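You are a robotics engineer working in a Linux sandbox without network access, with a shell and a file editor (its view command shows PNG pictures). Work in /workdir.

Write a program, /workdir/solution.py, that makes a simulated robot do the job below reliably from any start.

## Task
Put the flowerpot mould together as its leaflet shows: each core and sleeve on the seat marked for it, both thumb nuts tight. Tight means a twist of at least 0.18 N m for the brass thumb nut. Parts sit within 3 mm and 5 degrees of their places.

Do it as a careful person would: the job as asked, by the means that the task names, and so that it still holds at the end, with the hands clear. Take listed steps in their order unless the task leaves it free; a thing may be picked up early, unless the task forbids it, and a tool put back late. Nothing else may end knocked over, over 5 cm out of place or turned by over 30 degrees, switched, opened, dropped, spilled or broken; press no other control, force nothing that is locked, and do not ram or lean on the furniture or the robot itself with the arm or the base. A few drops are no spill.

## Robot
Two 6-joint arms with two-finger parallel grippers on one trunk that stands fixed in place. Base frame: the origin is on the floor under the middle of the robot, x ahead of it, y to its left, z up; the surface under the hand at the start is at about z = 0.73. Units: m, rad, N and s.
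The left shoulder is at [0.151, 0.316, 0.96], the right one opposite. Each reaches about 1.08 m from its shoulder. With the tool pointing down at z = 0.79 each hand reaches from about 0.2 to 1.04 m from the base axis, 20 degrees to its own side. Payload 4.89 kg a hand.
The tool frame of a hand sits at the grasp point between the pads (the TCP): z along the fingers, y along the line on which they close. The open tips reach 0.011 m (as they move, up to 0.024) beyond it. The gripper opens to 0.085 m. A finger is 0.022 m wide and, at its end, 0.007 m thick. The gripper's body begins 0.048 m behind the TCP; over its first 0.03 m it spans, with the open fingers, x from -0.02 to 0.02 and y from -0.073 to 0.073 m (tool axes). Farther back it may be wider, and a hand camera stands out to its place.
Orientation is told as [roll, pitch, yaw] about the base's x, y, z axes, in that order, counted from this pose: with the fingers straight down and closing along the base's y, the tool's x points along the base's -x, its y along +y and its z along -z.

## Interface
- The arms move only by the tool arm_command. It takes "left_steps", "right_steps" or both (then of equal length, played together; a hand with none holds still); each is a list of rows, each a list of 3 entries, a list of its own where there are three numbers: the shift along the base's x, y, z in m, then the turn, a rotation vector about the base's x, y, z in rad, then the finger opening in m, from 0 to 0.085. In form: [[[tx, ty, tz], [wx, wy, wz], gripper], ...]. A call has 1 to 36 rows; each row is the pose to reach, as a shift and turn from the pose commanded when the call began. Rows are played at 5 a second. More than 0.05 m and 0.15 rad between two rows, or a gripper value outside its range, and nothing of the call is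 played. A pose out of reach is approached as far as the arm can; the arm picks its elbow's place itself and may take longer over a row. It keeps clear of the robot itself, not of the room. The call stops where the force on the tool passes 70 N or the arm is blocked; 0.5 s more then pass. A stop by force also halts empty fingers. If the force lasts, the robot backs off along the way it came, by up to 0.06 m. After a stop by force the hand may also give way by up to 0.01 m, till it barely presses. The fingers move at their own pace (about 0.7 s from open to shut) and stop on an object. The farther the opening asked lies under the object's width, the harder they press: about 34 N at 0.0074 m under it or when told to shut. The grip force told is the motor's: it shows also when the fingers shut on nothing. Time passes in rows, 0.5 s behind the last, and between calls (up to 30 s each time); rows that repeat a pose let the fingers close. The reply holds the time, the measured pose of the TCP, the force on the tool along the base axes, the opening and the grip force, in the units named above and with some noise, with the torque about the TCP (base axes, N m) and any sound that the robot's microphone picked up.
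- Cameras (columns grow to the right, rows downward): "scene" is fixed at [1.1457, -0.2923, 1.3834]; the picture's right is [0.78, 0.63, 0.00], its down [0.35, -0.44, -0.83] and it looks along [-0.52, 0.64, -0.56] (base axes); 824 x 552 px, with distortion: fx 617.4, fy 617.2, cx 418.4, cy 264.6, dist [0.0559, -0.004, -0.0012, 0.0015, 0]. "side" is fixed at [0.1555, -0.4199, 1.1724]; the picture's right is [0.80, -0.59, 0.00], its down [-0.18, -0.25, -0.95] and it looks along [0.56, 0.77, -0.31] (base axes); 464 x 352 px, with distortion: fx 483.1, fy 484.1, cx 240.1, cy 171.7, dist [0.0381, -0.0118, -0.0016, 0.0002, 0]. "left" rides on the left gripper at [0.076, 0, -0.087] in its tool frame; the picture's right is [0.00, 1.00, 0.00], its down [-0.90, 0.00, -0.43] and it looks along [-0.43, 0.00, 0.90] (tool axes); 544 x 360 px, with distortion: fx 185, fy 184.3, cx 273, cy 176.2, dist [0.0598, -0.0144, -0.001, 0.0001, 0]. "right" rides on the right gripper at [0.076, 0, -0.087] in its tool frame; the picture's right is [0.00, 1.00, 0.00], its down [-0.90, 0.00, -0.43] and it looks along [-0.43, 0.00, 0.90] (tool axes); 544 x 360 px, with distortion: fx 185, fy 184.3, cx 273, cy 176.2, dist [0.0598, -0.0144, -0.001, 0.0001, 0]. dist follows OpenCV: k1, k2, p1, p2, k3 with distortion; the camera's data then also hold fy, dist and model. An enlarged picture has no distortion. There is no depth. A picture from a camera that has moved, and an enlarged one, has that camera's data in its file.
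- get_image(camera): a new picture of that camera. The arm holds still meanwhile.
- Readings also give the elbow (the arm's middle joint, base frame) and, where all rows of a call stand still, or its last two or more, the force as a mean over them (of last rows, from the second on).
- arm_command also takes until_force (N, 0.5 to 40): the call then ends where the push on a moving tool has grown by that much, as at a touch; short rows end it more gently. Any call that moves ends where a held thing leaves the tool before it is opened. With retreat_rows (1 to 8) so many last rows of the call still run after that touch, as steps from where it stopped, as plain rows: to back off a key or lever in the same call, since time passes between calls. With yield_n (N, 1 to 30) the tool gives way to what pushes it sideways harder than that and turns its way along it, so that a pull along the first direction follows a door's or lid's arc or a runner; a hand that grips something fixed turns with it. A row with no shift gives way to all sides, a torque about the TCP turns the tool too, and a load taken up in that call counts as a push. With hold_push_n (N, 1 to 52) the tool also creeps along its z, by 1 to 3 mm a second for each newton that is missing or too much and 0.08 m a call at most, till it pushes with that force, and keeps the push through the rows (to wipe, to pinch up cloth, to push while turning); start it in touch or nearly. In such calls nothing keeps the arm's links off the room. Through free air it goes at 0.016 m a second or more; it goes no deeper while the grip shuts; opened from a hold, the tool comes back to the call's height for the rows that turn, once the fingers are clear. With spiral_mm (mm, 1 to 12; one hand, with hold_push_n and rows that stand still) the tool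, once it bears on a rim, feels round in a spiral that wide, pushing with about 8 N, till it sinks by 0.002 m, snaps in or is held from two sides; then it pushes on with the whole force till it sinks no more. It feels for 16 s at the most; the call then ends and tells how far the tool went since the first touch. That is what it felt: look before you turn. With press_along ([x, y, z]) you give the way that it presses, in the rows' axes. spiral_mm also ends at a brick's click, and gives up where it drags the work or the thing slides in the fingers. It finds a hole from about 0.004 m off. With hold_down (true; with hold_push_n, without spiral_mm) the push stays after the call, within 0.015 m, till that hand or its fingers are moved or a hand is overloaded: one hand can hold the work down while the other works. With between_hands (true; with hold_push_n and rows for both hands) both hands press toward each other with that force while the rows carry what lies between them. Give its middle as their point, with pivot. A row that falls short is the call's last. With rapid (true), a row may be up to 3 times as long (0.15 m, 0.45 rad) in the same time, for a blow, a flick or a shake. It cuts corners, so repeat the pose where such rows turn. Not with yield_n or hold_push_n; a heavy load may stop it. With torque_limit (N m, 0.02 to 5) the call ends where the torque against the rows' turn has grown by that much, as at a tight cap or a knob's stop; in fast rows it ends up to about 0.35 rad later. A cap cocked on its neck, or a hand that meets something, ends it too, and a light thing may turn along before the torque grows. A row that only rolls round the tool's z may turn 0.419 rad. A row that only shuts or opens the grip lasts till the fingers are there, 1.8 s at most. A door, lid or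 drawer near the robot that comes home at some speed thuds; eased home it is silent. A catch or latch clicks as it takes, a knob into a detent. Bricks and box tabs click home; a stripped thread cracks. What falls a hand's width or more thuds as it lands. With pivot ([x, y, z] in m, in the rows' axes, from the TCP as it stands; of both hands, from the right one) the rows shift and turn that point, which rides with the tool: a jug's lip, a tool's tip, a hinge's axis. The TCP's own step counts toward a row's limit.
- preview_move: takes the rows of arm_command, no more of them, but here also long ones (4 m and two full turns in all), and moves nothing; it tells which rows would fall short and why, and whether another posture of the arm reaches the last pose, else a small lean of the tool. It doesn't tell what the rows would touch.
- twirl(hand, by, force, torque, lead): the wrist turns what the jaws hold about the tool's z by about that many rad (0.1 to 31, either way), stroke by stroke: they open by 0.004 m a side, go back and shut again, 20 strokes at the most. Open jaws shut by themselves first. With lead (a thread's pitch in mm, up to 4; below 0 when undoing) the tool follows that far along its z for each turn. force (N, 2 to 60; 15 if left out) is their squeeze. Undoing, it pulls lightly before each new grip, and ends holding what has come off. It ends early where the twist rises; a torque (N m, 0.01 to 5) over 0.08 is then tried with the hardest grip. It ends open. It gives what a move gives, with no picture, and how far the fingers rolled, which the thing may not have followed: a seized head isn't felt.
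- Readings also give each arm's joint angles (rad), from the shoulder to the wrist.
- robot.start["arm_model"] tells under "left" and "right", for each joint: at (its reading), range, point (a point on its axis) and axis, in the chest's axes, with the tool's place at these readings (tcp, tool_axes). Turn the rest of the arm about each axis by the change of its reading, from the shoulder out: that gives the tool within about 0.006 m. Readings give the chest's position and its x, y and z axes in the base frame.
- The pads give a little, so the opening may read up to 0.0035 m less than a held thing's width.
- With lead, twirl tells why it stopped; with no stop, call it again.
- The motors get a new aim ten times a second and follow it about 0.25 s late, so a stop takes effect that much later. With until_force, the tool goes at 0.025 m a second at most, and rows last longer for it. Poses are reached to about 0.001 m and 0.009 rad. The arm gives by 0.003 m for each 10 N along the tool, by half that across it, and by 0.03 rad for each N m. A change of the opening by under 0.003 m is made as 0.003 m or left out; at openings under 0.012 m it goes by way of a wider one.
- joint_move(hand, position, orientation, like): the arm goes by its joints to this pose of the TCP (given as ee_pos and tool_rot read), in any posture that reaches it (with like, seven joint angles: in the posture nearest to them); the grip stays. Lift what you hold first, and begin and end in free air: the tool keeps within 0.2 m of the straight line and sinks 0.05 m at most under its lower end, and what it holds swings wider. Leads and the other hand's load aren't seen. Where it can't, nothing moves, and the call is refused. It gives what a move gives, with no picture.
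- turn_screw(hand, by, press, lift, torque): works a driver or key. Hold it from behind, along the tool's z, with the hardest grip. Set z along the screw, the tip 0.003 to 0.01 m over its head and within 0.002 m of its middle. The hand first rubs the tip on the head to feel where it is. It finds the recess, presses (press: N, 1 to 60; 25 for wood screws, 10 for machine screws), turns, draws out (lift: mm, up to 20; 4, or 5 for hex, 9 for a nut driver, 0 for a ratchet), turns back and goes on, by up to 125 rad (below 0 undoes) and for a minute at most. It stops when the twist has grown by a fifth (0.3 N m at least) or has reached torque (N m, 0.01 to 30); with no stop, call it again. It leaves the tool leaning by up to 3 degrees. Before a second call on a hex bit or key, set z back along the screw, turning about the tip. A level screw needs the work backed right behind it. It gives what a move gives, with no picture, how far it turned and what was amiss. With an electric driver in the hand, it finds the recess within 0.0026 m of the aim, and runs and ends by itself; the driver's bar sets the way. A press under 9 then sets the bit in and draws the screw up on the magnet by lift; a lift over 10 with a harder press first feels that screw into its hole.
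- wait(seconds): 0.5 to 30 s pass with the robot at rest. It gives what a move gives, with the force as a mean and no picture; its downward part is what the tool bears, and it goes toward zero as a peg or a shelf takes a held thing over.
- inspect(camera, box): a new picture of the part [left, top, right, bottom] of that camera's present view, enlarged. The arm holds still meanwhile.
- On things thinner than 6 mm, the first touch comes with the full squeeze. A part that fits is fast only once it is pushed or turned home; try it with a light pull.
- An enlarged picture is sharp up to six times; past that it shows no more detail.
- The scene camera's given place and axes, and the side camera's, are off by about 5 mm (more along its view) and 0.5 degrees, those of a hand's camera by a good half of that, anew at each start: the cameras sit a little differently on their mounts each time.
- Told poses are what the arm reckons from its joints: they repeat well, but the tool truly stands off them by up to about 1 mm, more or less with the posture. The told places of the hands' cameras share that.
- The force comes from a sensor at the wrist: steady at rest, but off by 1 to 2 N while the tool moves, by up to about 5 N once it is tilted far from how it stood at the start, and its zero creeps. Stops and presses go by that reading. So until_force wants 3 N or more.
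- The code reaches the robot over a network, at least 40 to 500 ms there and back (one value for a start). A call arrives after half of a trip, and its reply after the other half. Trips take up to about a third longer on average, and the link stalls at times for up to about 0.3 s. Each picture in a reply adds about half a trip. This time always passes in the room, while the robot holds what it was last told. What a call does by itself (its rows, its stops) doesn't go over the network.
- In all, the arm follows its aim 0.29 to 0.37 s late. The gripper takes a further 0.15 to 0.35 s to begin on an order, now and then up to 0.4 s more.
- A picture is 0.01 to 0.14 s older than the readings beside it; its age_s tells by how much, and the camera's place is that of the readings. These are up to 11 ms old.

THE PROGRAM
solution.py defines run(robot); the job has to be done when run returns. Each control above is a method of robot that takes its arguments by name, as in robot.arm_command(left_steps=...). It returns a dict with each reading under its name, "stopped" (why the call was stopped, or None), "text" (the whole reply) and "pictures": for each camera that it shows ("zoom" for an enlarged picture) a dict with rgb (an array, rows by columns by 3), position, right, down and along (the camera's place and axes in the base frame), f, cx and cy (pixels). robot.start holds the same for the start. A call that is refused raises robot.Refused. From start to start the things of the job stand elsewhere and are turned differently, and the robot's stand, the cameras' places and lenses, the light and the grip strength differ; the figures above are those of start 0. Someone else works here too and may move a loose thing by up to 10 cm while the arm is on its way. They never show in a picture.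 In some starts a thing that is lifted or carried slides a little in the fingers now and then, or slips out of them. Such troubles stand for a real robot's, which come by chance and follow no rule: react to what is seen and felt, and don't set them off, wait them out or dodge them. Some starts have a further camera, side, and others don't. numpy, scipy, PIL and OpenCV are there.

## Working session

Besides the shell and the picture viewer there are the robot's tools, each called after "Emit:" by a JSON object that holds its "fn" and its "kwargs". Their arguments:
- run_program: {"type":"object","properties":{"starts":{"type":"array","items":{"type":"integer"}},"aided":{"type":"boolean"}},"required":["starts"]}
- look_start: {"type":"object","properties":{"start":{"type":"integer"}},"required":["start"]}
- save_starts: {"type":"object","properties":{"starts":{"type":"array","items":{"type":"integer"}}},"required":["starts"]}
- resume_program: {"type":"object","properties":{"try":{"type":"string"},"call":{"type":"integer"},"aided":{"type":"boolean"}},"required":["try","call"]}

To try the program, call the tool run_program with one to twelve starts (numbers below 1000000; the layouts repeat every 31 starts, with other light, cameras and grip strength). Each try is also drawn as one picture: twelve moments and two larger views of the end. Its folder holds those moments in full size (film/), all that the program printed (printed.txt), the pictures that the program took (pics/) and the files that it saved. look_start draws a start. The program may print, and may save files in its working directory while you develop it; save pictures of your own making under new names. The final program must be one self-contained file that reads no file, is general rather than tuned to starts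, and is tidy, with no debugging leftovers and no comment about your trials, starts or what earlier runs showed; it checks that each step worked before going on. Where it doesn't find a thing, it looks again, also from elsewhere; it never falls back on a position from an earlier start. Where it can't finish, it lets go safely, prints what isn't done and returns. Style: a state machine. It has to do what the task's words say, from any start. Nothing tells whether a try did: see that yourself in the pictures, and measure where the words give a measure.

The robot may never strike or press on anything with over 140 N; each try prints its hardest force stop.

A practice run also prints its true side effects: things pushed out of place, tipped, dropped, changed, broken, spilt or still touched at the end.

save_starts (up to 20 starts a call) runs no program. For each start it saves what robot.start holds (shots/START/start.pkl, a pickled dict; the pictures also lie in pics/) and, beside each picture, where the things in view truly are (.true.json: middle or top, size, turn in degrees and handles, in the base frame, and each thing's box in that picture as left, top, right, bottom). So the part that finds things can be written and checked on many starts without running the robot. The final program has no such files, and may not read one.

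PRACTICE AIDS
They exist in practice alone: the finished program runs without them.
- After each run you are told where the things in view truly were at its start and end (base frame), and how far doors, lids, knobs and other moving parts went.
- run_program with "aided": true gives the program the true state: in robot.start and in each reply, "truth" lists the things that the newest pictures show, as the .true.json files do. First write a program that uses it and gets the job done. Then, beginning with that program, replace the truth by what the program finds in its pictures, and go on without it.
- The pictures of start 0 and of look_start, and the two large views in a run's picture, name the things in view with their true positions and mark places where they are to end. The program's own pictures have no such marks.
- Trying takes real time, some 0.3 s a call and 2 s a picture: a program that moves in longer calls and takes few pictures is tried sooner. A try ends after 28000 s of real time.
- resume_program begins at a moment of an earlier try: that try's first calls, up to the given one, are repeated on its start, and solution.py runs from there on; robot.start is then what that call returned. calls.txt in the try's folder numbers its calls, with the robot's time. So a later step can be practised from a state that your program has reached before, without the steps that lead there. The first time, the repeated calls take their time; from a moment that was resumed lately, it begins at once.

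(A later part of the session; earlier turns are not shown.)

```bash
cd /workdir && ls && ls src dev runs && wc -l src/*.py dev/*.py && cat src/10_head.py src/20_view.py src/30_plate.py
```

```text
dev
pics
runs
shots
solution.py
src
start0
dev:
a1.py
a2.py
a3.py
ba.py
cal7.pkl
geo.py
lib0.py
m.png
m2.png
mont.py
rec.py
sheet.py
sheet0.png
sheet12.png
sheet18.png
sheet24.png
sheet30.png
sheet6.png
t1.py
t2.py
t3.py
t4.py
tr.py
x6.pkl

runs:
002_start1
004_start1
005_start1
006_start1
007_start0
007_start10
007_start2
007_start3
007_start5
007_start9

src:
10_head.py
20_view.py
30_plate.py
40_parts.py
   62 src/10_head.py
  109 src/20_view.py
   81 src/30_plate.py
  210 src/40_parts.py
    9 dev/a1.py
   10 dev/a2.py
   20 dev/a3.py
   64 dev/ba.py
   23 dev/geo.py
   48 dev/lib0.py
   10 dev/mont.py
   12 dev/rec.py
   11 dev/sheet.py
   21 dev/t1.py
   34 dev/t2.py
   31 dev/t3.py
   21 dev/t4.py
   11 dev/tr.py
  787 total
"""Puts the flowerpot mould together with the left arm and its hand camera.

The leaflet's order is kept: cores, sleeves, spacers, clamp bar, thumb nuts, pouring cups.
Lengths are in metres, angles in radians, forces in newtons.
"""
from dataclasses import dataclass, field, replace

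import cv2
import numpy as np
from scipy.spatial.transform import Rotation

MM = 0.001
UP = np.array([0.0, 0.0, 1.0])


# ---------------------------------------------------------------- geometry

def turn(vector):
    return Rotation.from_rotvec(vector).as_matrix()


def rot_z(angle):
    c, s = np.cos(angle), np.sin(angle)
    return np.array([[c, -s, 0.0], [s, c, 0.0], [0.0, 0.0, 1.0]])


def wrap(angle, period=2 * np.pi):
    return (angle + period / 2) % period - period / 2


def unit(vectors):
    return vectors / np.maximum(np.linalg.norm(vectors, axis=-1, keepdims=True), 1e-12)


def flat_distance(a, b):
    return float(np.hypot(a[0] - b[0], a[1] - b[1]))


def circle(radius, z=0.0, centre=(0.0, 0.0), count=32):
    """Points of a level circle, each followed by its tangent."""
    a = (np.arange(count) + 0.5) * 2 * np.pi / count
    return np.stack([centre[0] + radius * np.cos(a), centre[1] + radius * np.sin(a),
                     np.full(count, z), -np.sin(a), np.cos(a), 0 * a], 1)


def segment(a, b, count):
    """Points of a straight edge, short of its ends, each followed by its tangent."""
    a, b = np.asarray(a, float), np.asarray(b, float)
    share = ((np.arange(count) + 1) / (count + 1))[:, None]
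    return np.hstack([a + share * (b - a), np.tile(unit(b - a), (count, 1))])


def rectangle(centre, half, z, step):
    corners = [(centre[0] + sx * half[0], centre[1] + sy * half[1], z)
               for sx, sy in ((-1, -1), (1, -1), (1, 1), (-1, 1))]
    return np.vstack([segment(a, b, max(3, int(flat_distance(a, b) / step)))
                      for a, b in zip(corners, corners[1:] + corners[:1])])


def moved(outline, axes, origin):
    return np.hstack([outline[:, :3] @ axes.T + origin, outline[:, 3:] @ axes.T])


# ---------------------------------------------------------------- pictures

class View:
    """A picture and its camera; `mount` is the camera's shift and turn on its bracket."""

    def __init__(self, picture, mount=None):
        self.rgb = cv2.GaussianBlur(picture["rgb"].astype(np.float32), (0, 0), 0.7)
        self.focal = np.array([picture["f"], picture.get("fy", picture["f"])])
        self.middle = np.array([picture["cx"], picture["cy"]])
        self.dist = picture.get("dist")
        u, _, v = np.linalg.svd(np.array([picture[k] for k in ("right", "down", "along")]))
        self.told = np.array(picture["position"], float), u @ v
        self.remount(np.zeros(6) if mount is None else mount)

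    def remount(self, mount):
        position, axes = self.told
        self.position = position + axes.T @ mount[:3]
        self.axes = turn(mount[3:]) @ axes

    def project(self, points):
        local = (np.asarray(points, float) - self.position) @ self.axes.T
        xy = local[..., :2] / np.maximum(local[..., 2:], 1e-3)
        if self.dist is not None:
            k1, k2, p1, p2 = self.dist[:4]
            x, y = xy[..., 0], xy[..., 1]
            r2 = np.minimum(x * x + y * y, 4.0)
            k = 1 + k1 * r2 + k2 * r2 * r2
            xy = np.stack([x * k + 2 * p1 * x * y + p2 * (r2 + 2 * x * x),
                           y * k + p1 * (r2 + 2 * y * y) + 2 * p2 * x * y], -1)
        return xy * self.focal + self.middle

    def pixel_size(self, point):
        return max(float((np.asarray(point) - self.position) @ self.axes[2]), 0.02) / self.focal[0]

    def inside(self, pixels, border=0.0):
        size = np.array(self.rgb.shape[1::-1]) - 1
        return np.all((pixels >= border) & (pixels <= size - border), -1)

    def sample(self, pixels, how=cv2.INTER_LINEAR):
        grid = pixels.reshape(len(pixels), -1, 2).astype(np.float32)
        found = cv2.remap(self.rgb, grid[..., 0], grid[..., 1], how, borderMode=cv2.BORDER_REPLICATE)
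        return found.reshape(pixels.shape[:-1] + (3,))

    def colours(self, points):
        return self.sample(self.project(points))

    def ground(self, centre, half, step):
        """The level square round `centre` as seen from straight above, and its points."""
        ticks = np.arange(-round(half / step), round(half / step) + 1) * step
        x, y = np.meshgrid(ticks, ticks, indexing="ij")
        points = np.stack([x, y, 0 * x], -1) + centre
        pixels = self.project(points)
        return self.sample(pixels), points, self.inside(pixels)

    def edges(self, outline, reach):
        """The strongest colour step within `reach` of each outline point: pixel, normal, found."""
        pixels = self.project(outline[:, :3])
        along = unit(self.project(outline[:, :3] + 1e-4 * outline[:, 3:]) - pixels)
        normal = np.stack([-along[:, 1], along[:, 0]], 1)
        reach = max(reach / self.pixel_size(outline[:, :3].mean(0)), 2.0)
        steps = np.arange(-np.ceil(2 * reach) - 2, np.ceil(2 * reach) + 3) * 0.5
        probes = (pixels[:, None, None] + steps[None, :, None, None] * normal[:, None, None]
                  + np.array([-1.0, 0.0, 1.0])[None, None, :, None] * along[:, None, None])
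        profile = self.sample(probes, cv2.INTER_CUBIC).mean(2)
        slope = np.linalg.norm(profile[:, 2:] - profile[:, :-2], axis=2)
        steps = steps[2:-2]
        before, here, after = slope[:, :-2], slope[:, 1:-1], slope[:, 2:]
        level = profile[:, 2:-2].mean(2)
        peak = (here >= before) & (here >= after) & (here > 1.5 + 0.02 * level)
        best = np.argmax(peak * here / (level + 40) * np.exp(-0.5 * (steps / reach) ** 2), 1)
        row = np.arange(len(outline))
        a, b, c = before[row, best], here[row, best], after[row, best]
        offset = steps[best] + 0.5 * np.clip(0.5 * (a - c) / np.minimum(a - 2 * b + c, -1e-6), -1, 1)
        hits = pixels + offset[:, None] * normal
        return hits, normal, peak[row, best] & self.inside(hits, 2.5)


def solve(residuals, start, scale, stiffness, rounds=4):
    """Robust Gauss-Newton; `stiffness` ties each unknown to zero change, per unit of residual."""
    x = np.array(start, float)
    tie = np.diag(np.broadcast_to(np.asarray(stiffness, float), x.shape) ** 2)
    for _ in range(rounds):
        r = residuals(x)
        slopes = np.stack([(residuals(x + 1e-6 * e) - r) / 1e-6 for e in np.eye(len(x))], 1)
        weighted = slopes / (1 + (r / scale) ** 2)[:, None]
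        x -= np.linalg.solve(weighted.T @ slopes + tie, weighted.T @ r + tie @ (x - start))
    return x


def misses(view, outline, edges):
    hits, normal, found = edges
    return np.sum((view.project(outline[found, :3]) - hits[found]) * normal[found], 1)


def fit(view, outline_at, start, reaches, stiffness=1.0):
    """Moves an outline onto the picture's edges; gives its unknowns and which points lie on one."""
    x = np.array(start, float)
    for reach in reaches:
        outline = outline_at(x)
        pixel = view.pixel_size(outline[:, :3].mean(0))
        edges = view.edges(outline, reach)
        if edges[2].sum() < 2 * len(x):
            return x, np.zeros(len(outline), bool)
        x = solve(lambda y: misses(view, outline_at(y), edges), x, max(0.2 * reach / pixel, 0.4), stiffness)
    on_edge = edges[2].copy()
    on_edge[edges[2]] = np.abs(misses(view, outline_at(x), edges)) < max(0.3 * MM / pixel, 0.8)
    return x, on_edge


# ---------------------------------------------------------------- the base plate
# Its frame: origin in the middle seat on the top face, y along the seats, the labels toward -x.

TABLE_GUESS = 0.73
PLATE_HEIGHT = 0.014
PLATE_MIDDLE, PLATE_HALF = (-0.002, 0.0), (0.032, 0.092)
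SEAT_PITCH = 0.043
LABEL_X, LABEL_HALF = -0.027, (0.005, 0.0195)
STUD_Y, STUD_HEIGHT = 0.078, 0.0505
SEATS = (SEAT_PITCH, 0.0, -SEAT_PITCH)
LABEL_COLOURS = ((200, 170, 40), (170, 50, 50), (45, 75, 150))
PLATE_OUTLINE = np.vstack(
    [rectangle(PLATE_MIDDLE, PLATE_HALF, 0.0, 4 * MM)]
    + [rectangle((LABEL_X, y), LABEL_HALF, 0.0, 3 * MM) for y in SEATS]
    + [circle(radius * MM, centre=(0.0, y), count=20) for y, radius in zip(SEATS, (4.0, 5.0, 6.0))])


def plate_outline(pose):
    return moved(PLATE_OUTLINE, rot_z(pose[3]), pose[:3])


def tinted(rgb):
    """Brightness and stressed colour differences, for matching under any light."""
    log = np.log(rgb + 15.0)
    return np.stack([0.6 * log.mean(-1), log[..., 0] - log[..., 1],
                     0.5 * (log[..., 0] + log[..., 1]) - log[..., 2]], -1).astype(np.float32)


def plate_sketch(yaw, step):
    """How the plate looks from above, and which pixels of that count."""
    ticks = np.arange(-round(0.108 / step), round(0.108 / step) + 1) * step
    local = np.stack(np.meshgrid(ticks, ticks, indexing="ij"), -1) @ rot_z(yaw)[:2, :2]
    beyond = np.max(np.abs(local - PLATE_MIDDLE) - PLATE_HALF, -1)
    sketch = np.where(beyond[..., None] < 0, (165, 168, 172), (55, 72, 62)).astype(np.float32)
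    for y, colour, radius in zip(SEATS, LABEL_COLOURS, (4 * MM, 5 * MM, 6 * MM)):
        sketch[np.all(np.abs(local - (LABEL_X, y)) < LABEL_HALF, -1)] = colour
        sketch[np.linalg.norm(local - (0.0, y), axis=-1) < radius] = 90
    sketch, used = tinted(cv2.GaussianBlur(sketch, (0, 0), 0.7)), beyond < 6 * MM
    return (sketch - sketch[used].mean(0)) * used[..., None], used.astype(np.float32)


def match_plate(view, centre, reach, yaws, step):
    """The plate's pose within `reach` of `centre` that matches best, and how well (up to 1)."""
    image, points, _ = view.ground(centre, reach + 0.108, step)
    image = tinted(image)
    best = (None, -1.0)
    for yaw in yaws:
        sketch, used = plate_sketch(yaw, step)
        spread = cv2.matchTemplate((image ** 2).sum(-1), used, cv2.TM_CCORR) - sum(
            cv2.matchTemplate(image[..., k].copy(), used, cv2.TM_CCORR) ** 2 for k in range(3)) / used.sum()
        score = cv2.matchTemplate(image, sketch, cv2.TM_CCORR) / np.sqrt(
            np.maximum(spread, 1.0) * (sketch ** 2).sum())
        i, j = np.unravel_index(np.argmax(score), score.shape)
        if score[i, j] > best[1]:
            best = (np.append(points[i + len(used) // 2, j + len(used) // 2], yaw), float(score[i, j]))
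    return best


def measure_plate(view, guess):
    """The plate's pose as this one view has it, and the share of its outline that is borne out."""
    pose, _ = match_plate(view, guess[:3], 0.025, [guess[3]], 1 * MM)
    pose, on_edge = fit(view, plate_outline, pose, np.array([3, 2.2, 1.5, 1, 0.8]) * MM, (20, 20, 20, 2))
    return pose, on_edge.mean()


def calibrate(views, poses):
    """The camera's mount and the plate's pose that agree with all views, and the median miss."""
    edges = [view.edges(plate_outline(pose), 1 * MM) for view, pose in zip(views, poses)]

    def residuals(x):
        outline = plate_outline(x[6:])
        for view in views:
            view.remount(x[:6])
        return np.concatenate([misses(view, outline, found) for view, found in zip(views, edges)])

    x = np.append(np.zeros(6), np.median(poses, 0))
    for scale in (8.0, 2.0, 0.6):
        x = solve(residuals, x, scale, [100] * 3 + [50] * 3 + [1] * 4)
    return x[:6], x[6:], float(np.median(np.abs(residuals(x))))
```

```bash
cd /workdir && cat src/40_parts.py && cat dev/lib0.py dev/rec.py dev/geo.py dev/mont.py && cat solution.py | head -120
```

```text
# ---------------------------------------------------------------- the parts
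# A part's frame: origin in the middle of the face that it rests on, z up along its axis.

@dataclass(frozen=True, eq=False)
class Kind:
    name: str
    profile: np.ndarray      # (radius, height) of the outside, from the bottom up
    bore: float              # radius of the opening in the top face
    tint: tuple              # ranges of log(red / green) and log(green / blue) of the top face
    tips: float              # height at which the fingertips hold it

    @property
    def radius(self):
        return self.profile[:, 0].max()

    @property
    def height(self):
        return self.profile[-1, 1]

    @property
    def peg(self):
        return -self.profile[0, 1]


def kind(name, profile, bore, tint, tips):
    return Kind(name, np.array(profile) * MM, bore * MM, tint, tips * MM)


def core(name, peg, flange, top, height):
    return kind(name, [(peg, -9), (peg, 0), (flange, 0), (flange, 7), (flange - 1, 8), (flange - 2.2, 8),
                       (top + 0.9, height - 1), (top, height)], 0, YELLOW, 2.2)


def tube(name, radius, height, bore, tint, tips):
    return kind(name, [(radius, 0), (radius, height)], bore, tint, tips)


YELLOW, RED, BLUE = ((-0.1, 0.45), (0.45, 3)), ((0.45, 3), (-0.4, 0.5)), ((-3, -0.15), (-3, -0.25))
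GREY, BLACK = ((-0.2, 0.2), (-0.25, 0.25)), ((-0.25, 0.2), (-0.4, 0.2))
CORES = (core("small core", 4, 9, 4.6, 19), core("medium core", 5, 11, 5.85, 22),
         core("large core", 6, 13, 7.05, 25))
SLEEVES = (tube("yellow sleeve", 15, 34, 2.95, YELLOW, 12), tube("red sleeve", 17, 34, 2.95, RED, 12),
           tube("blue sleeve", 19, 34, 2.95, BLUE, 12))
SPACER = tube("spacer", 8, 34, 4.4, GREY, 12)
NUT = tube("thumb nut", 13, 14, 3.25, YELLOW, 2.5)
CUP = kind("pouring cup", [(5, -9), (5, 0), (9, 0), (9, 14)], 7.35, GREY, 3)
BAR = tube("clamp bar", 18, 10, 5.1, BLACK, 2)
BAR_HALF = (0.091, 0.018)
BAR_HOLES = ((-STUD_Y, 3.4 * MM), (STUD_Y, 3.4 * MM)) + tuple((y, BAR.bore) for y in SEATS)


@dataclass(eq=False)
class Part:
    kind: Kind
    origin: np.ndarray
    axes: np.ndarray = field(default_factory=lambda: np.eye(3))
    support: float = 0.0     # share of its outline that the picture bore out

    def at(self, height):
        return self.origin + height * self.axes[:, 2]

    @property
    def yaw(self):
        return float(np.arctan2(self.axes[1, 0], self.axes[0, 0]))

    @property
    def tilt(self):
        return float(np.arccos(np.clip(self.axes[2, 2], -1, 1)))


def top_outline(sort):
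    rims = [circle(sort.profile[-1, 0], sort.height, count=40)]
    return np.vstack(rims + [circle(sort.bore, sort.height, count=28)] * bool(sort.bore))


def round_outline(sort, eye, with_peg=False):
    """The rims and flanks of a turned part that can be seen from `eye`, in the part's frame."""
    radii, heights = sort.profile.T
    lower = [circle(sort.radius, h, count=40) for r, h in sort.profile[:-1] if r == sort.radius]
    if with_peg and sort.peg:
        lower.append(circle(radii[0] - 0.8 * MM, heights[0], count=20))
    toward, away = np.arctan2(eye[1], eye[0]), np.hypot(eye[0], eye[1])
    for (r0, h0), (r1, h1) in zip(sort.profile[:-1], sort.profile[1:]):
        if h1 - h0 > 5 * MM and (h0 >= 0 or with_peg):
            cosine = (r0 + (r1 - r0) / (h1 - h0) * (eye[2] - h0)) / max(away, 1e-6)
            for a in toward + np.arccos(cosine) * np.array([-1, 1]) if abs(cosine) < 0.9 else ():
                lower.append(segment((r0 * np.cos(a), r0 * np.sin(a), h0), (r1 * np.cos(a), r1 * np.sin(a), h1),
                                     int((h1 - h0) / (2.5 * MM))))
    lower = np.vstack(lower)
    rays = lower[:, None, :3] + unit(eye - lower[:, :3])[:, None] * (np.arange(1, 40) * MM)[:, None]
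    depth = np.interp(rays[..., 2], heights, radii, 0, 0) - np.hypot(rays[..., 0], rays[..., 1])
    lower = lower[depth.max(1) < 0.05 * MM]
    return np.vstack([top_outline(sort), lower]) if eye[2] > sort.height else lower


def bar_outline(eye):
    """The bar's holes, and on each side the top edge or, if that side shows, the bottom edge."""
    pieces = [circle(radius, BAR.height, (x, 0.0), 16) for x, radius in BAR_HOLES]
    for axis, count in ((0, 10), (1, 36)):
        for sign in (-1, 1):
            ends = np.zeros((2, 3))
            ends[:, axis] = sign * BAR_HALF[axis]
            ends[:, 1 - axis] = -BAR_HALF[1 - axis], BAR_HALF[1 - axis]
            ends[:, 2] = 0.0 if sign * eye[axis] > BAR_HALF[axis] else BAR.height
            pieces.append(segment(*ends, count))
    return np.vstack(pieces)


def outline_of(part, view, with_peg=False):
    eye = part.axes.T @ (view.position - part.origin)
    return bar_outline(eye) if part.kind is BAR else round_outline(part.kind, eye, with_peg)


def refine(view, part, local, reaches, stiffness):
    """Fits a part's shift and its turn about its top face, starting from where it is thought to be."""
    pivot = np.array([0.0, 0.0, part.kind.height])

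    def pose(x):
        axes = turn(x[3:]) @ part.axes
        return axes, part.at(part.kind.height) + x[:3] - axes @ pivot

    x, on_edge = fit(view, lambda y: moved(local, *pose(y)), np.zeros(6), np.array(reaches) * MM, stiffness)
    axes, origin = pose(x)
    return Part(part.kind, origin, axes, float(on_edge.mean()))


FREE, FIXED = 10.0, 1e7
STANDING = (FREE, FREE, FIXED, FIXED, FIXED, FIXED)


def has_tint(colour, tint):
    red, green, blue = np.log(colour + 8.0)
    return tint[0][0] < red - green < tint[0][1] and tint[1][0] < green - blue < tint[1][1]


def face_matches(view, part):
    """Whether the top face has the part's colour, is even, and is brighter than its opening."""
    sort = part.kind
    ring = circle((sort.profile[-1, 0] + sort.bore) / 2, sort.height)
    face = view.colours(moved(ring, part.axes, part.origin)[:, :3])
    hole = view.colours(moved(circle(0.5 * sort.bore, sort.height), part.axes, part.origin)[:, :3])
    colour = np.median(face, 0)
    even = np.percentile(np.linalg.norm(face - colour, axis=1), 75) < 0.25 * np.linalg.norm(colour)
    hollow = not sort.bore or np.percentile(hole.sum(1), 30) < (0.9 if sort is CUP else 0.7) * colour.sum()
    return has_tint(colour, sort.tint) and even and hollow


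def peaks(score, least, apart, count):
    """Indices of the best local maxima."""
    tops = np.argwhere((score >= cv2.dilate(score, np.ones((2 * apart + 1,) * 2))) & (score > least))
    return [tuple(t) for t in tops[np.argsort(-score[tuple(tops.T)])][:count]]


def edge_field(image):
    """The edges' direction at each pixel as a doubled angle, of length 1 where there is a clear edge."""
    log = np.log(image + 25.0)
    slope = cv2.Sobel(log, -1, 0, 1) + 1j * cv2.Sobel(log, -1, 1, 0)
    doubled = (slope ** 2).sum(-1)
    return doubled / (np.abs(doubled) + 0.08)


def outline_score(edges, outline, step):
    """For each pixel: how well an outline centred there runs along the edges (up to 1)."""
    half = int(np.abs(outline[:, :2]).max() / step) + 2
    kernel = np.zeros((2 * half + 1,) * 2, complex)
    cells = np.round(outline[:, :2] / step).astype(int) + half
    np.add.at(kernel, tuple(cells.T), -(outline[:, 3] + 1j * outline[:, 4]) ** 2 / len(outline))
    return sum(cv2.filter2D(pick(edges).astype(np.float32), -1, pick(kernel).astype(np.float32),
                            borderType=cv2.BORDER_CONSTANT) for pick in (np.real, np.imag))


def find_round(view, sort, centre, reach):
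    """The upright parts of one kind that rest at the height of `centre`, within `reach` of it."""
    top = np.asarray(centre) + sort.height * UP
    step = max(view.pixel_size(top), sort.profile[-1, 0] / 16)
    image, points, seen = view.ground(top, reach + sort.radius + 2 * step, step)
    outline = top_outline(sort)
    score = outline_score(edge_field(image) * seen, outline, step)
    found = []
    for cell in peaks(score, 0.4, 3, 8):
        part = Part(sort, points[cell] - sort.height * UP)
        part = refine(view, part, outline, (1.2 + step / MM, 0.8, 0.6), STANDING)
        if (part.support > 0.62 and np.abs(part.origin - centre).max() < reach and face_matches(view, part)
                and all(flat_distance(part.origin, other.origin) > sort.radius for other in found)):
            found.append(part)
    return found


def find_bar(view, centre, reach, yaws=np.arange(60) * np.pi / 60):
    """The bar, if it lies at the height of `centre` within `reach` of it."""
    step = 1.5 * MM
    image, points, seen = view.ground(np.asarray(centre) + BAR.height * UP, reach + BAR_HALF[0], step)
    edges = edge_field(image) * seen
    outline = bar_outline(UP)
    scores = np.array([outline_score(edges, moved(outline, rot_z(yaw), 0), step) for yaw in yaws])
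    best = None
    for cell in peaks(scores.max(0), 0.15, 3, 6):
        part = Part(BAR, points[cell] - BAR.height * UP, rot_z(yaws[np.argmax(scores[:, cell[0], cell[1]])]))
        part = refine(view, part, outline_of(part, view), (4, 3, 2, 1.2, 0.8), STANDING[:5] + (1.0,))
        face = moved(rectangle((0, 0), (0.085, 0.012), BAR.height, 8 * MM), part.axes, part.origin)[:, :3]
        if (part.support > (best.support if best else 0.55) and np.abs(part.origin - centre).max() < reach
                and has_tint(np.median(view.colours(face), 0), BAR.tint)):
            best = part
    return [best] if best else []


def find(view, sort, centre, reach):
    return find_bar(view, centre, reach) if sort is BAR else find_round(view, sort, centre, reach)

import numpy as np, cv2, pickle, time
from scipy.spatial.transform import Rotation as Rot
R0=np.diag([-1.,1.,-1.])
def Rz(a): return Rot.from_rotvec([0,0,a]).as_matrix()
def Ry(a): return Rot.from_rotvec([0,a,0]).as_matrix()
def Rx(a): return Rot.from_rotvec([a,0,0]).as_matrix()
def pose(r,h='left'):
    return np.array(r[h+'_ee_pos']),Rot.from_euler('xyz',r[h+'_tool_rot']).as_matrix()@R0
class Arm:
    def __init__(s,robot,h='left'):
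        s.robot=robot;s.h=h;s.r=robot.start;s.g=s.r[h+'_opening'] if s.r[h+'_opening']<0.084 else 0.085;s.log=[]
    def go(s,p,R,g=None,step=0.04,hold=1,**kw):
        p0,Rc=pose(s.r,s.h)
        d=np.array(p)-p0; w=Rot.from_matrix(R@Rc.T).as_rotvec()
        if g is not None: s.g=g
        n=int(max(1,np.ceil(np.linalg.norm(d)/step),np.ceil(np.linalg.norm(w)/0.13)))
        rows=[[list(d*k/n),list(w*k/n),s.g] for k in range(1,n+1)]
        rows+=[rows[-1]]*hold
        t=time.time()
        s.r=s.robot.arm_command(**{s.h+'_steps':rows},**kw)
        p1,R1=pose(s.r,s.h)
        print('go',np.round(p,4),'err',np.round((p1-p)*1000,1),np.round(Rot.from_matrix(R1@R.T).as_rotvec(),4),s.r['stopped'],'F',s.r[s.h+'_ft_force'],'op',s.r[s.h+'_opening'],s.r[s.h+'_gripper_force'],list(s.r.get('pictures',{})),round(time.time()-t,1),'t',s.r['time_s'])
        return s.r
    def zoom(s,pt,size,cam=None,tag=''):
        cam=cam or s.h
        P=dict(s.robot.start['pictures'][cam])
        if cam==s.h:
            p0,Ra=pose(s.robot.start,s.h); p1,Rb=pose(s.r,s.h); T=Rb@Ra.T
            P['position']=p1+T@(P['position']-p0)
            for k in ('right','down','along'): P[k]=T@P[k]
        d=np.array(pt)-P['position']; z=d@P['along']
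        x,y=d@P['right']/z,d@P['down']/z
        k=1+P['dist'][0]*(x*x+y*y)+P['dist'][1]*(x*x+y*y)**2
        u=P['cx']+P['f']*x*k; v=P['cy']+P['f']*y*k
        H,W=P['rgb'].shape[:2]
        hw=min(W/2,size/2*P['f']/z); hh=hw*H/W
        u=np.clip(u,hw,W-hw); v=np.clip(v,hh,H-hh)
        t=time.time()
        r=s.robot.inspect(camera=cam,box=[int(round(a)) for a in (u-hw,v-hh,u+hw,v+hh)])
        s.log.append(dict(tag=tag,cam=cam,pic=r['pictures']['zoom'],state={k:v for k,v in s.r.items() if k!='pictures'}))
        
        return r['pictures']['zoom']

    def full(s,tag='',cam=None):
        cam=cam or s.h
        r=s.robot.get_image(camera=cam)
        s.log.append(dict(tag=tag,cam=cam,pic=r['pictures'][cam],state={k:v for k,v in s.r.items() if k!='pictures'}))
        return r
class Recorder:
    def __init__(s,robot):
        s.robot=robot; s.start=robot.start; s.Refused=robot.Refused; s.log=[('start',{},robot.start)]
    def __getattr__(s,name):
        def call(**kw):
            try: r=getattr(s.robot,name)(**kw)
            except s.Refused as e:
                s.log.append((name,kw,('refused',str(e)))); raise
            s.log.append((name,kw,r)); return r
        return call
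    def save(s):
        import pickle; pickle.dump(s.log,open('rec.pkl','wb'))
import pickle,json,cv2,numpy as np
from scipy.spatial.transform import Rotation as Rot
def load(i): return pickle.load(open(f'/workdir/shots/{i}/start.pkl','rb'))
def truth(i):
    th={}
    for c in ('scene','side','left','right'):
        for t in json.load(open(f'/workdir/shots/{i}/pics/000_{c}.true.json'))['things']:
            th[(t['name'],tuple(t['centre']))]=t
    return list(th.values())
def kit(i):
    return np.array([t['centre'][:2] for t in truth(i) if t['name']=='large brass core'][0])
def proj(P,X):
    d=np.asarray(X,float)-P['position']; z=d@P['along']; x=d@P['right']/z; y=d@P['down']/z
    if 'dist' in P:
        k1,k2,p1,p2,_=P['dist']; r2=x*x+y*y; k=1+k1*r2+k2*r2*r2
        x,y=x*k+2*p1*x*y+p2*(r2+2*x*x),y*k+p1*(r2+2*y*y)+2*p2*x*y
    return np.stack([P['cx']+P['f']*x,P['cy']+P.get('fy',P['f'])*y],-1)
def rect(P,x0,x1,y0,y1,z,res):
    # rows: x descending, cols: y descending
    xs=x1-res*np.arange(round((x1-x0)/res)); ys=y1-res*np.arange(round((y1-y0)/res))
    X,Y=np.meshgrid(xs,ys,indexing='ij')
    uv=proj(P,np.stack([X,Y,np.full_like(X,z)],-1)).astype(np.float32)
    return cv2.remap(P['rgb'],uv[...,0],uv[...,1],cv2.INTER_LINEAR)
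import sys,cv2,numpy as np
out=sys.argv[1]; cols=int(sys.argv[2]); w=int(sys.argv[3])
ims=[cv2.imread(f) for f in sys.argv[4:]]
h=int(w*ims[0].shape[0]/ims[0].shape[1])
res=[]
for f,i in zip(sys.argv[4:],ims):
    i=cv2.resize(i,(w,h),interpolation=cv2.INTER_AREA if i.shape[1]>w else cv2.INTER_CUBIC)
    cv2.putText(i,f.split('/')[-1][:-4],(4,14),0,0.45,(255,0,255),1); res.append(i)
while len(res)%cols: res.append(np.zeros_like(res[0]))
cv2.imwrite(out,np.vstack([np.hstack(res[j:j+cols]) for j in range(0,len(res),cols)]))
import numpy as np, cv2, pickle, time
from scipy.spatial.transform import Rotation as Rot
R0=np.diag([-1.,1.,-1.])
def Rz(a): return Rot.from_rotvec([0,0,a]).as_matrix()
def Ry(a): return Rot.from_rotvec([0,a,0]).as_matrix()
def Rx(a): return Rot.from_rotvec([a,0,0]).as_matrix()
def pose(r,h='left'):
    return np.array(r[h+'_ee_pos']),Rot.from_euler('xyz',r[h+'_tool_rot']).as_matrix()@R0
class Arm:
    def __init__(s,robot,h='left'):
        s.robot=robot;s.h=h;s.r=robot.start;s.g=s.r[h+'_opening'] if s.r[h+'_opening']<0.084 else 0.085;s.log=[]
    def go(s,p,R,g=None,step=0.04,hold=1,**kw):
        p0,Rc=pose(s.r,s.h)
        d=np.array(p)-p0; w=Rot.from_matrix(R@Rc.T).as_rotvec()
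        if g is not None: s.g=g
        n=int(max(1,np.ceil(np.linalg.norm(d)/step),np.ceil(np.linalg.norm(w)/0.13)))
        rows=[[list(d*k/n),list(w*k/n),s.g] for k in range(1,n+1)]
        rows+=[rows[-1]]*hold
        t=time.time()
        s.r=s.robot.arm_command(**{s.h+'_steps':rows},**kw)
        p1,R1=pose(s.r,s.h)
        print('go',np.round(p,4),'err',np.round((p1-p)*1000,1),np.round(Rot.from_matrix(R1@R.T).as_rotvec(),4),s.r['stopped'],'F',s.r[s.h+'_ft_force'],'op',s.r[s.h+'_opening'],s.r[s.h+'_gripper_force'],list(s.r.get('pictures',{})),round(time.time()-t,1),'t',s.r['time_s'])
        return s.r
    def zoom(s,pt,size,cam=None,tag=''):
        cam=cam or s.h
        P=dict(s.robot.start['pictures'][cam])
        if cam==s.h:
            p0,Ra=pose(s.robot.start,s.h); p1,Rb=pose(s.r,s.h); T=Rb@Ra.T
            P['position']=p1+T@(P['position']-p0)
            for k in ('right','down','along'): P[k]=T@P[k]
        d=np.array(pt)-P['position']; z=d@P['along']
        x,y=d@P['right']/z,d@P['down']/z
        k=1+P['dist'][0]*(x*x+y*y)+P['dist'][1]*(x*x+y*y)**2
        u=P['cx']+P['f']*x*k; v=P['cy']+P['f']*y*k
        H,W=P['rgb'].shape[:2]
        hw=min(W/2,size/2*P['f']/z); hh=hw*H/W
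        u=np.clip(u,hw,W-hw); v=np.clip(v,hh,H-hh)
        t=time.time()
        r=s.robot.inspect(camera=cam,box=[int(round(a)) for a in (u-hw,v-hh,u+hw,v+hh)])
        s.log.append(dict(tag=tag,cam=cam,pic=r['pictures']['zoom'],state={k:v for k,v in s.r.items() if k!='pictures'}))
        
        return r['pictures']['zoom']

    def full(s,tag='',cam=None):
        cam=cam or s.h
        r=s.robot.get_image(camera=cam)
        s.log.append(dict(tag=tag,cam=cam,pic=r['pictures'][cam],state={k:v for k,v in s.r.items() if k!='pictures'}))
        return r
def run(robot):
    L=Arm(robot); Rr=Arm(robot,'right')
    k=[t['centre'] for t in robot.start['truth'] if t['name']=='large brass core'] if isinstance(robot.start['truth'],list) else [t['centre'] for t in robot.start['truth']['things'] if t['name']=='large brass core']
    c=np.array([k[0][0]+0.02,k[0][1]-0.145,0.744])
    Rr.go([0.45,-0.35,1.08],R0,step=0.048)
    T=lambda y,l: Rz(y)@Ry(l)@R0
    L.go([0.62,0.33,1.05],T(0,0.44))
    L.full('find'); L.zoom([0.59,0.36,0.73],0.62,tag='find')
    def look(pt,y,l,dist,off=0.15):
        R=T(y,l); d=R@np.array([-np.sin(0.446-off),0,np.cos(0.446-off)])
        L.go(np.array(pt)-d*dist-R@np.array([0.076,0,-0.087]),R)
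    for y,l in ((0,0.3),(-1.3,0.55),(0,-0.3),(1.5,0.0),(2.6,0.3)):
        look(c,y,l,0.24)
        L.zoom(c,0.23 if y==0 else 0.31,tag='plate')
    look(c+[-0.13,0,0],0,0.3,0.36)
    for dy in (-0.12,0.12): L.zoom(c+[-0.15,dy,0],0.42,tag='survey')
    look(c+[0.08,0,0],0,0.2,0.36)
    for dx in (0.0,0.19):
        for dy in (-0.12,0.12): L.zoom(c+[dx,dy,0],0.40,tag='survey')
    L.full('survey')
    pickle.dump(L.log,open('log.pkl','wb'))
```

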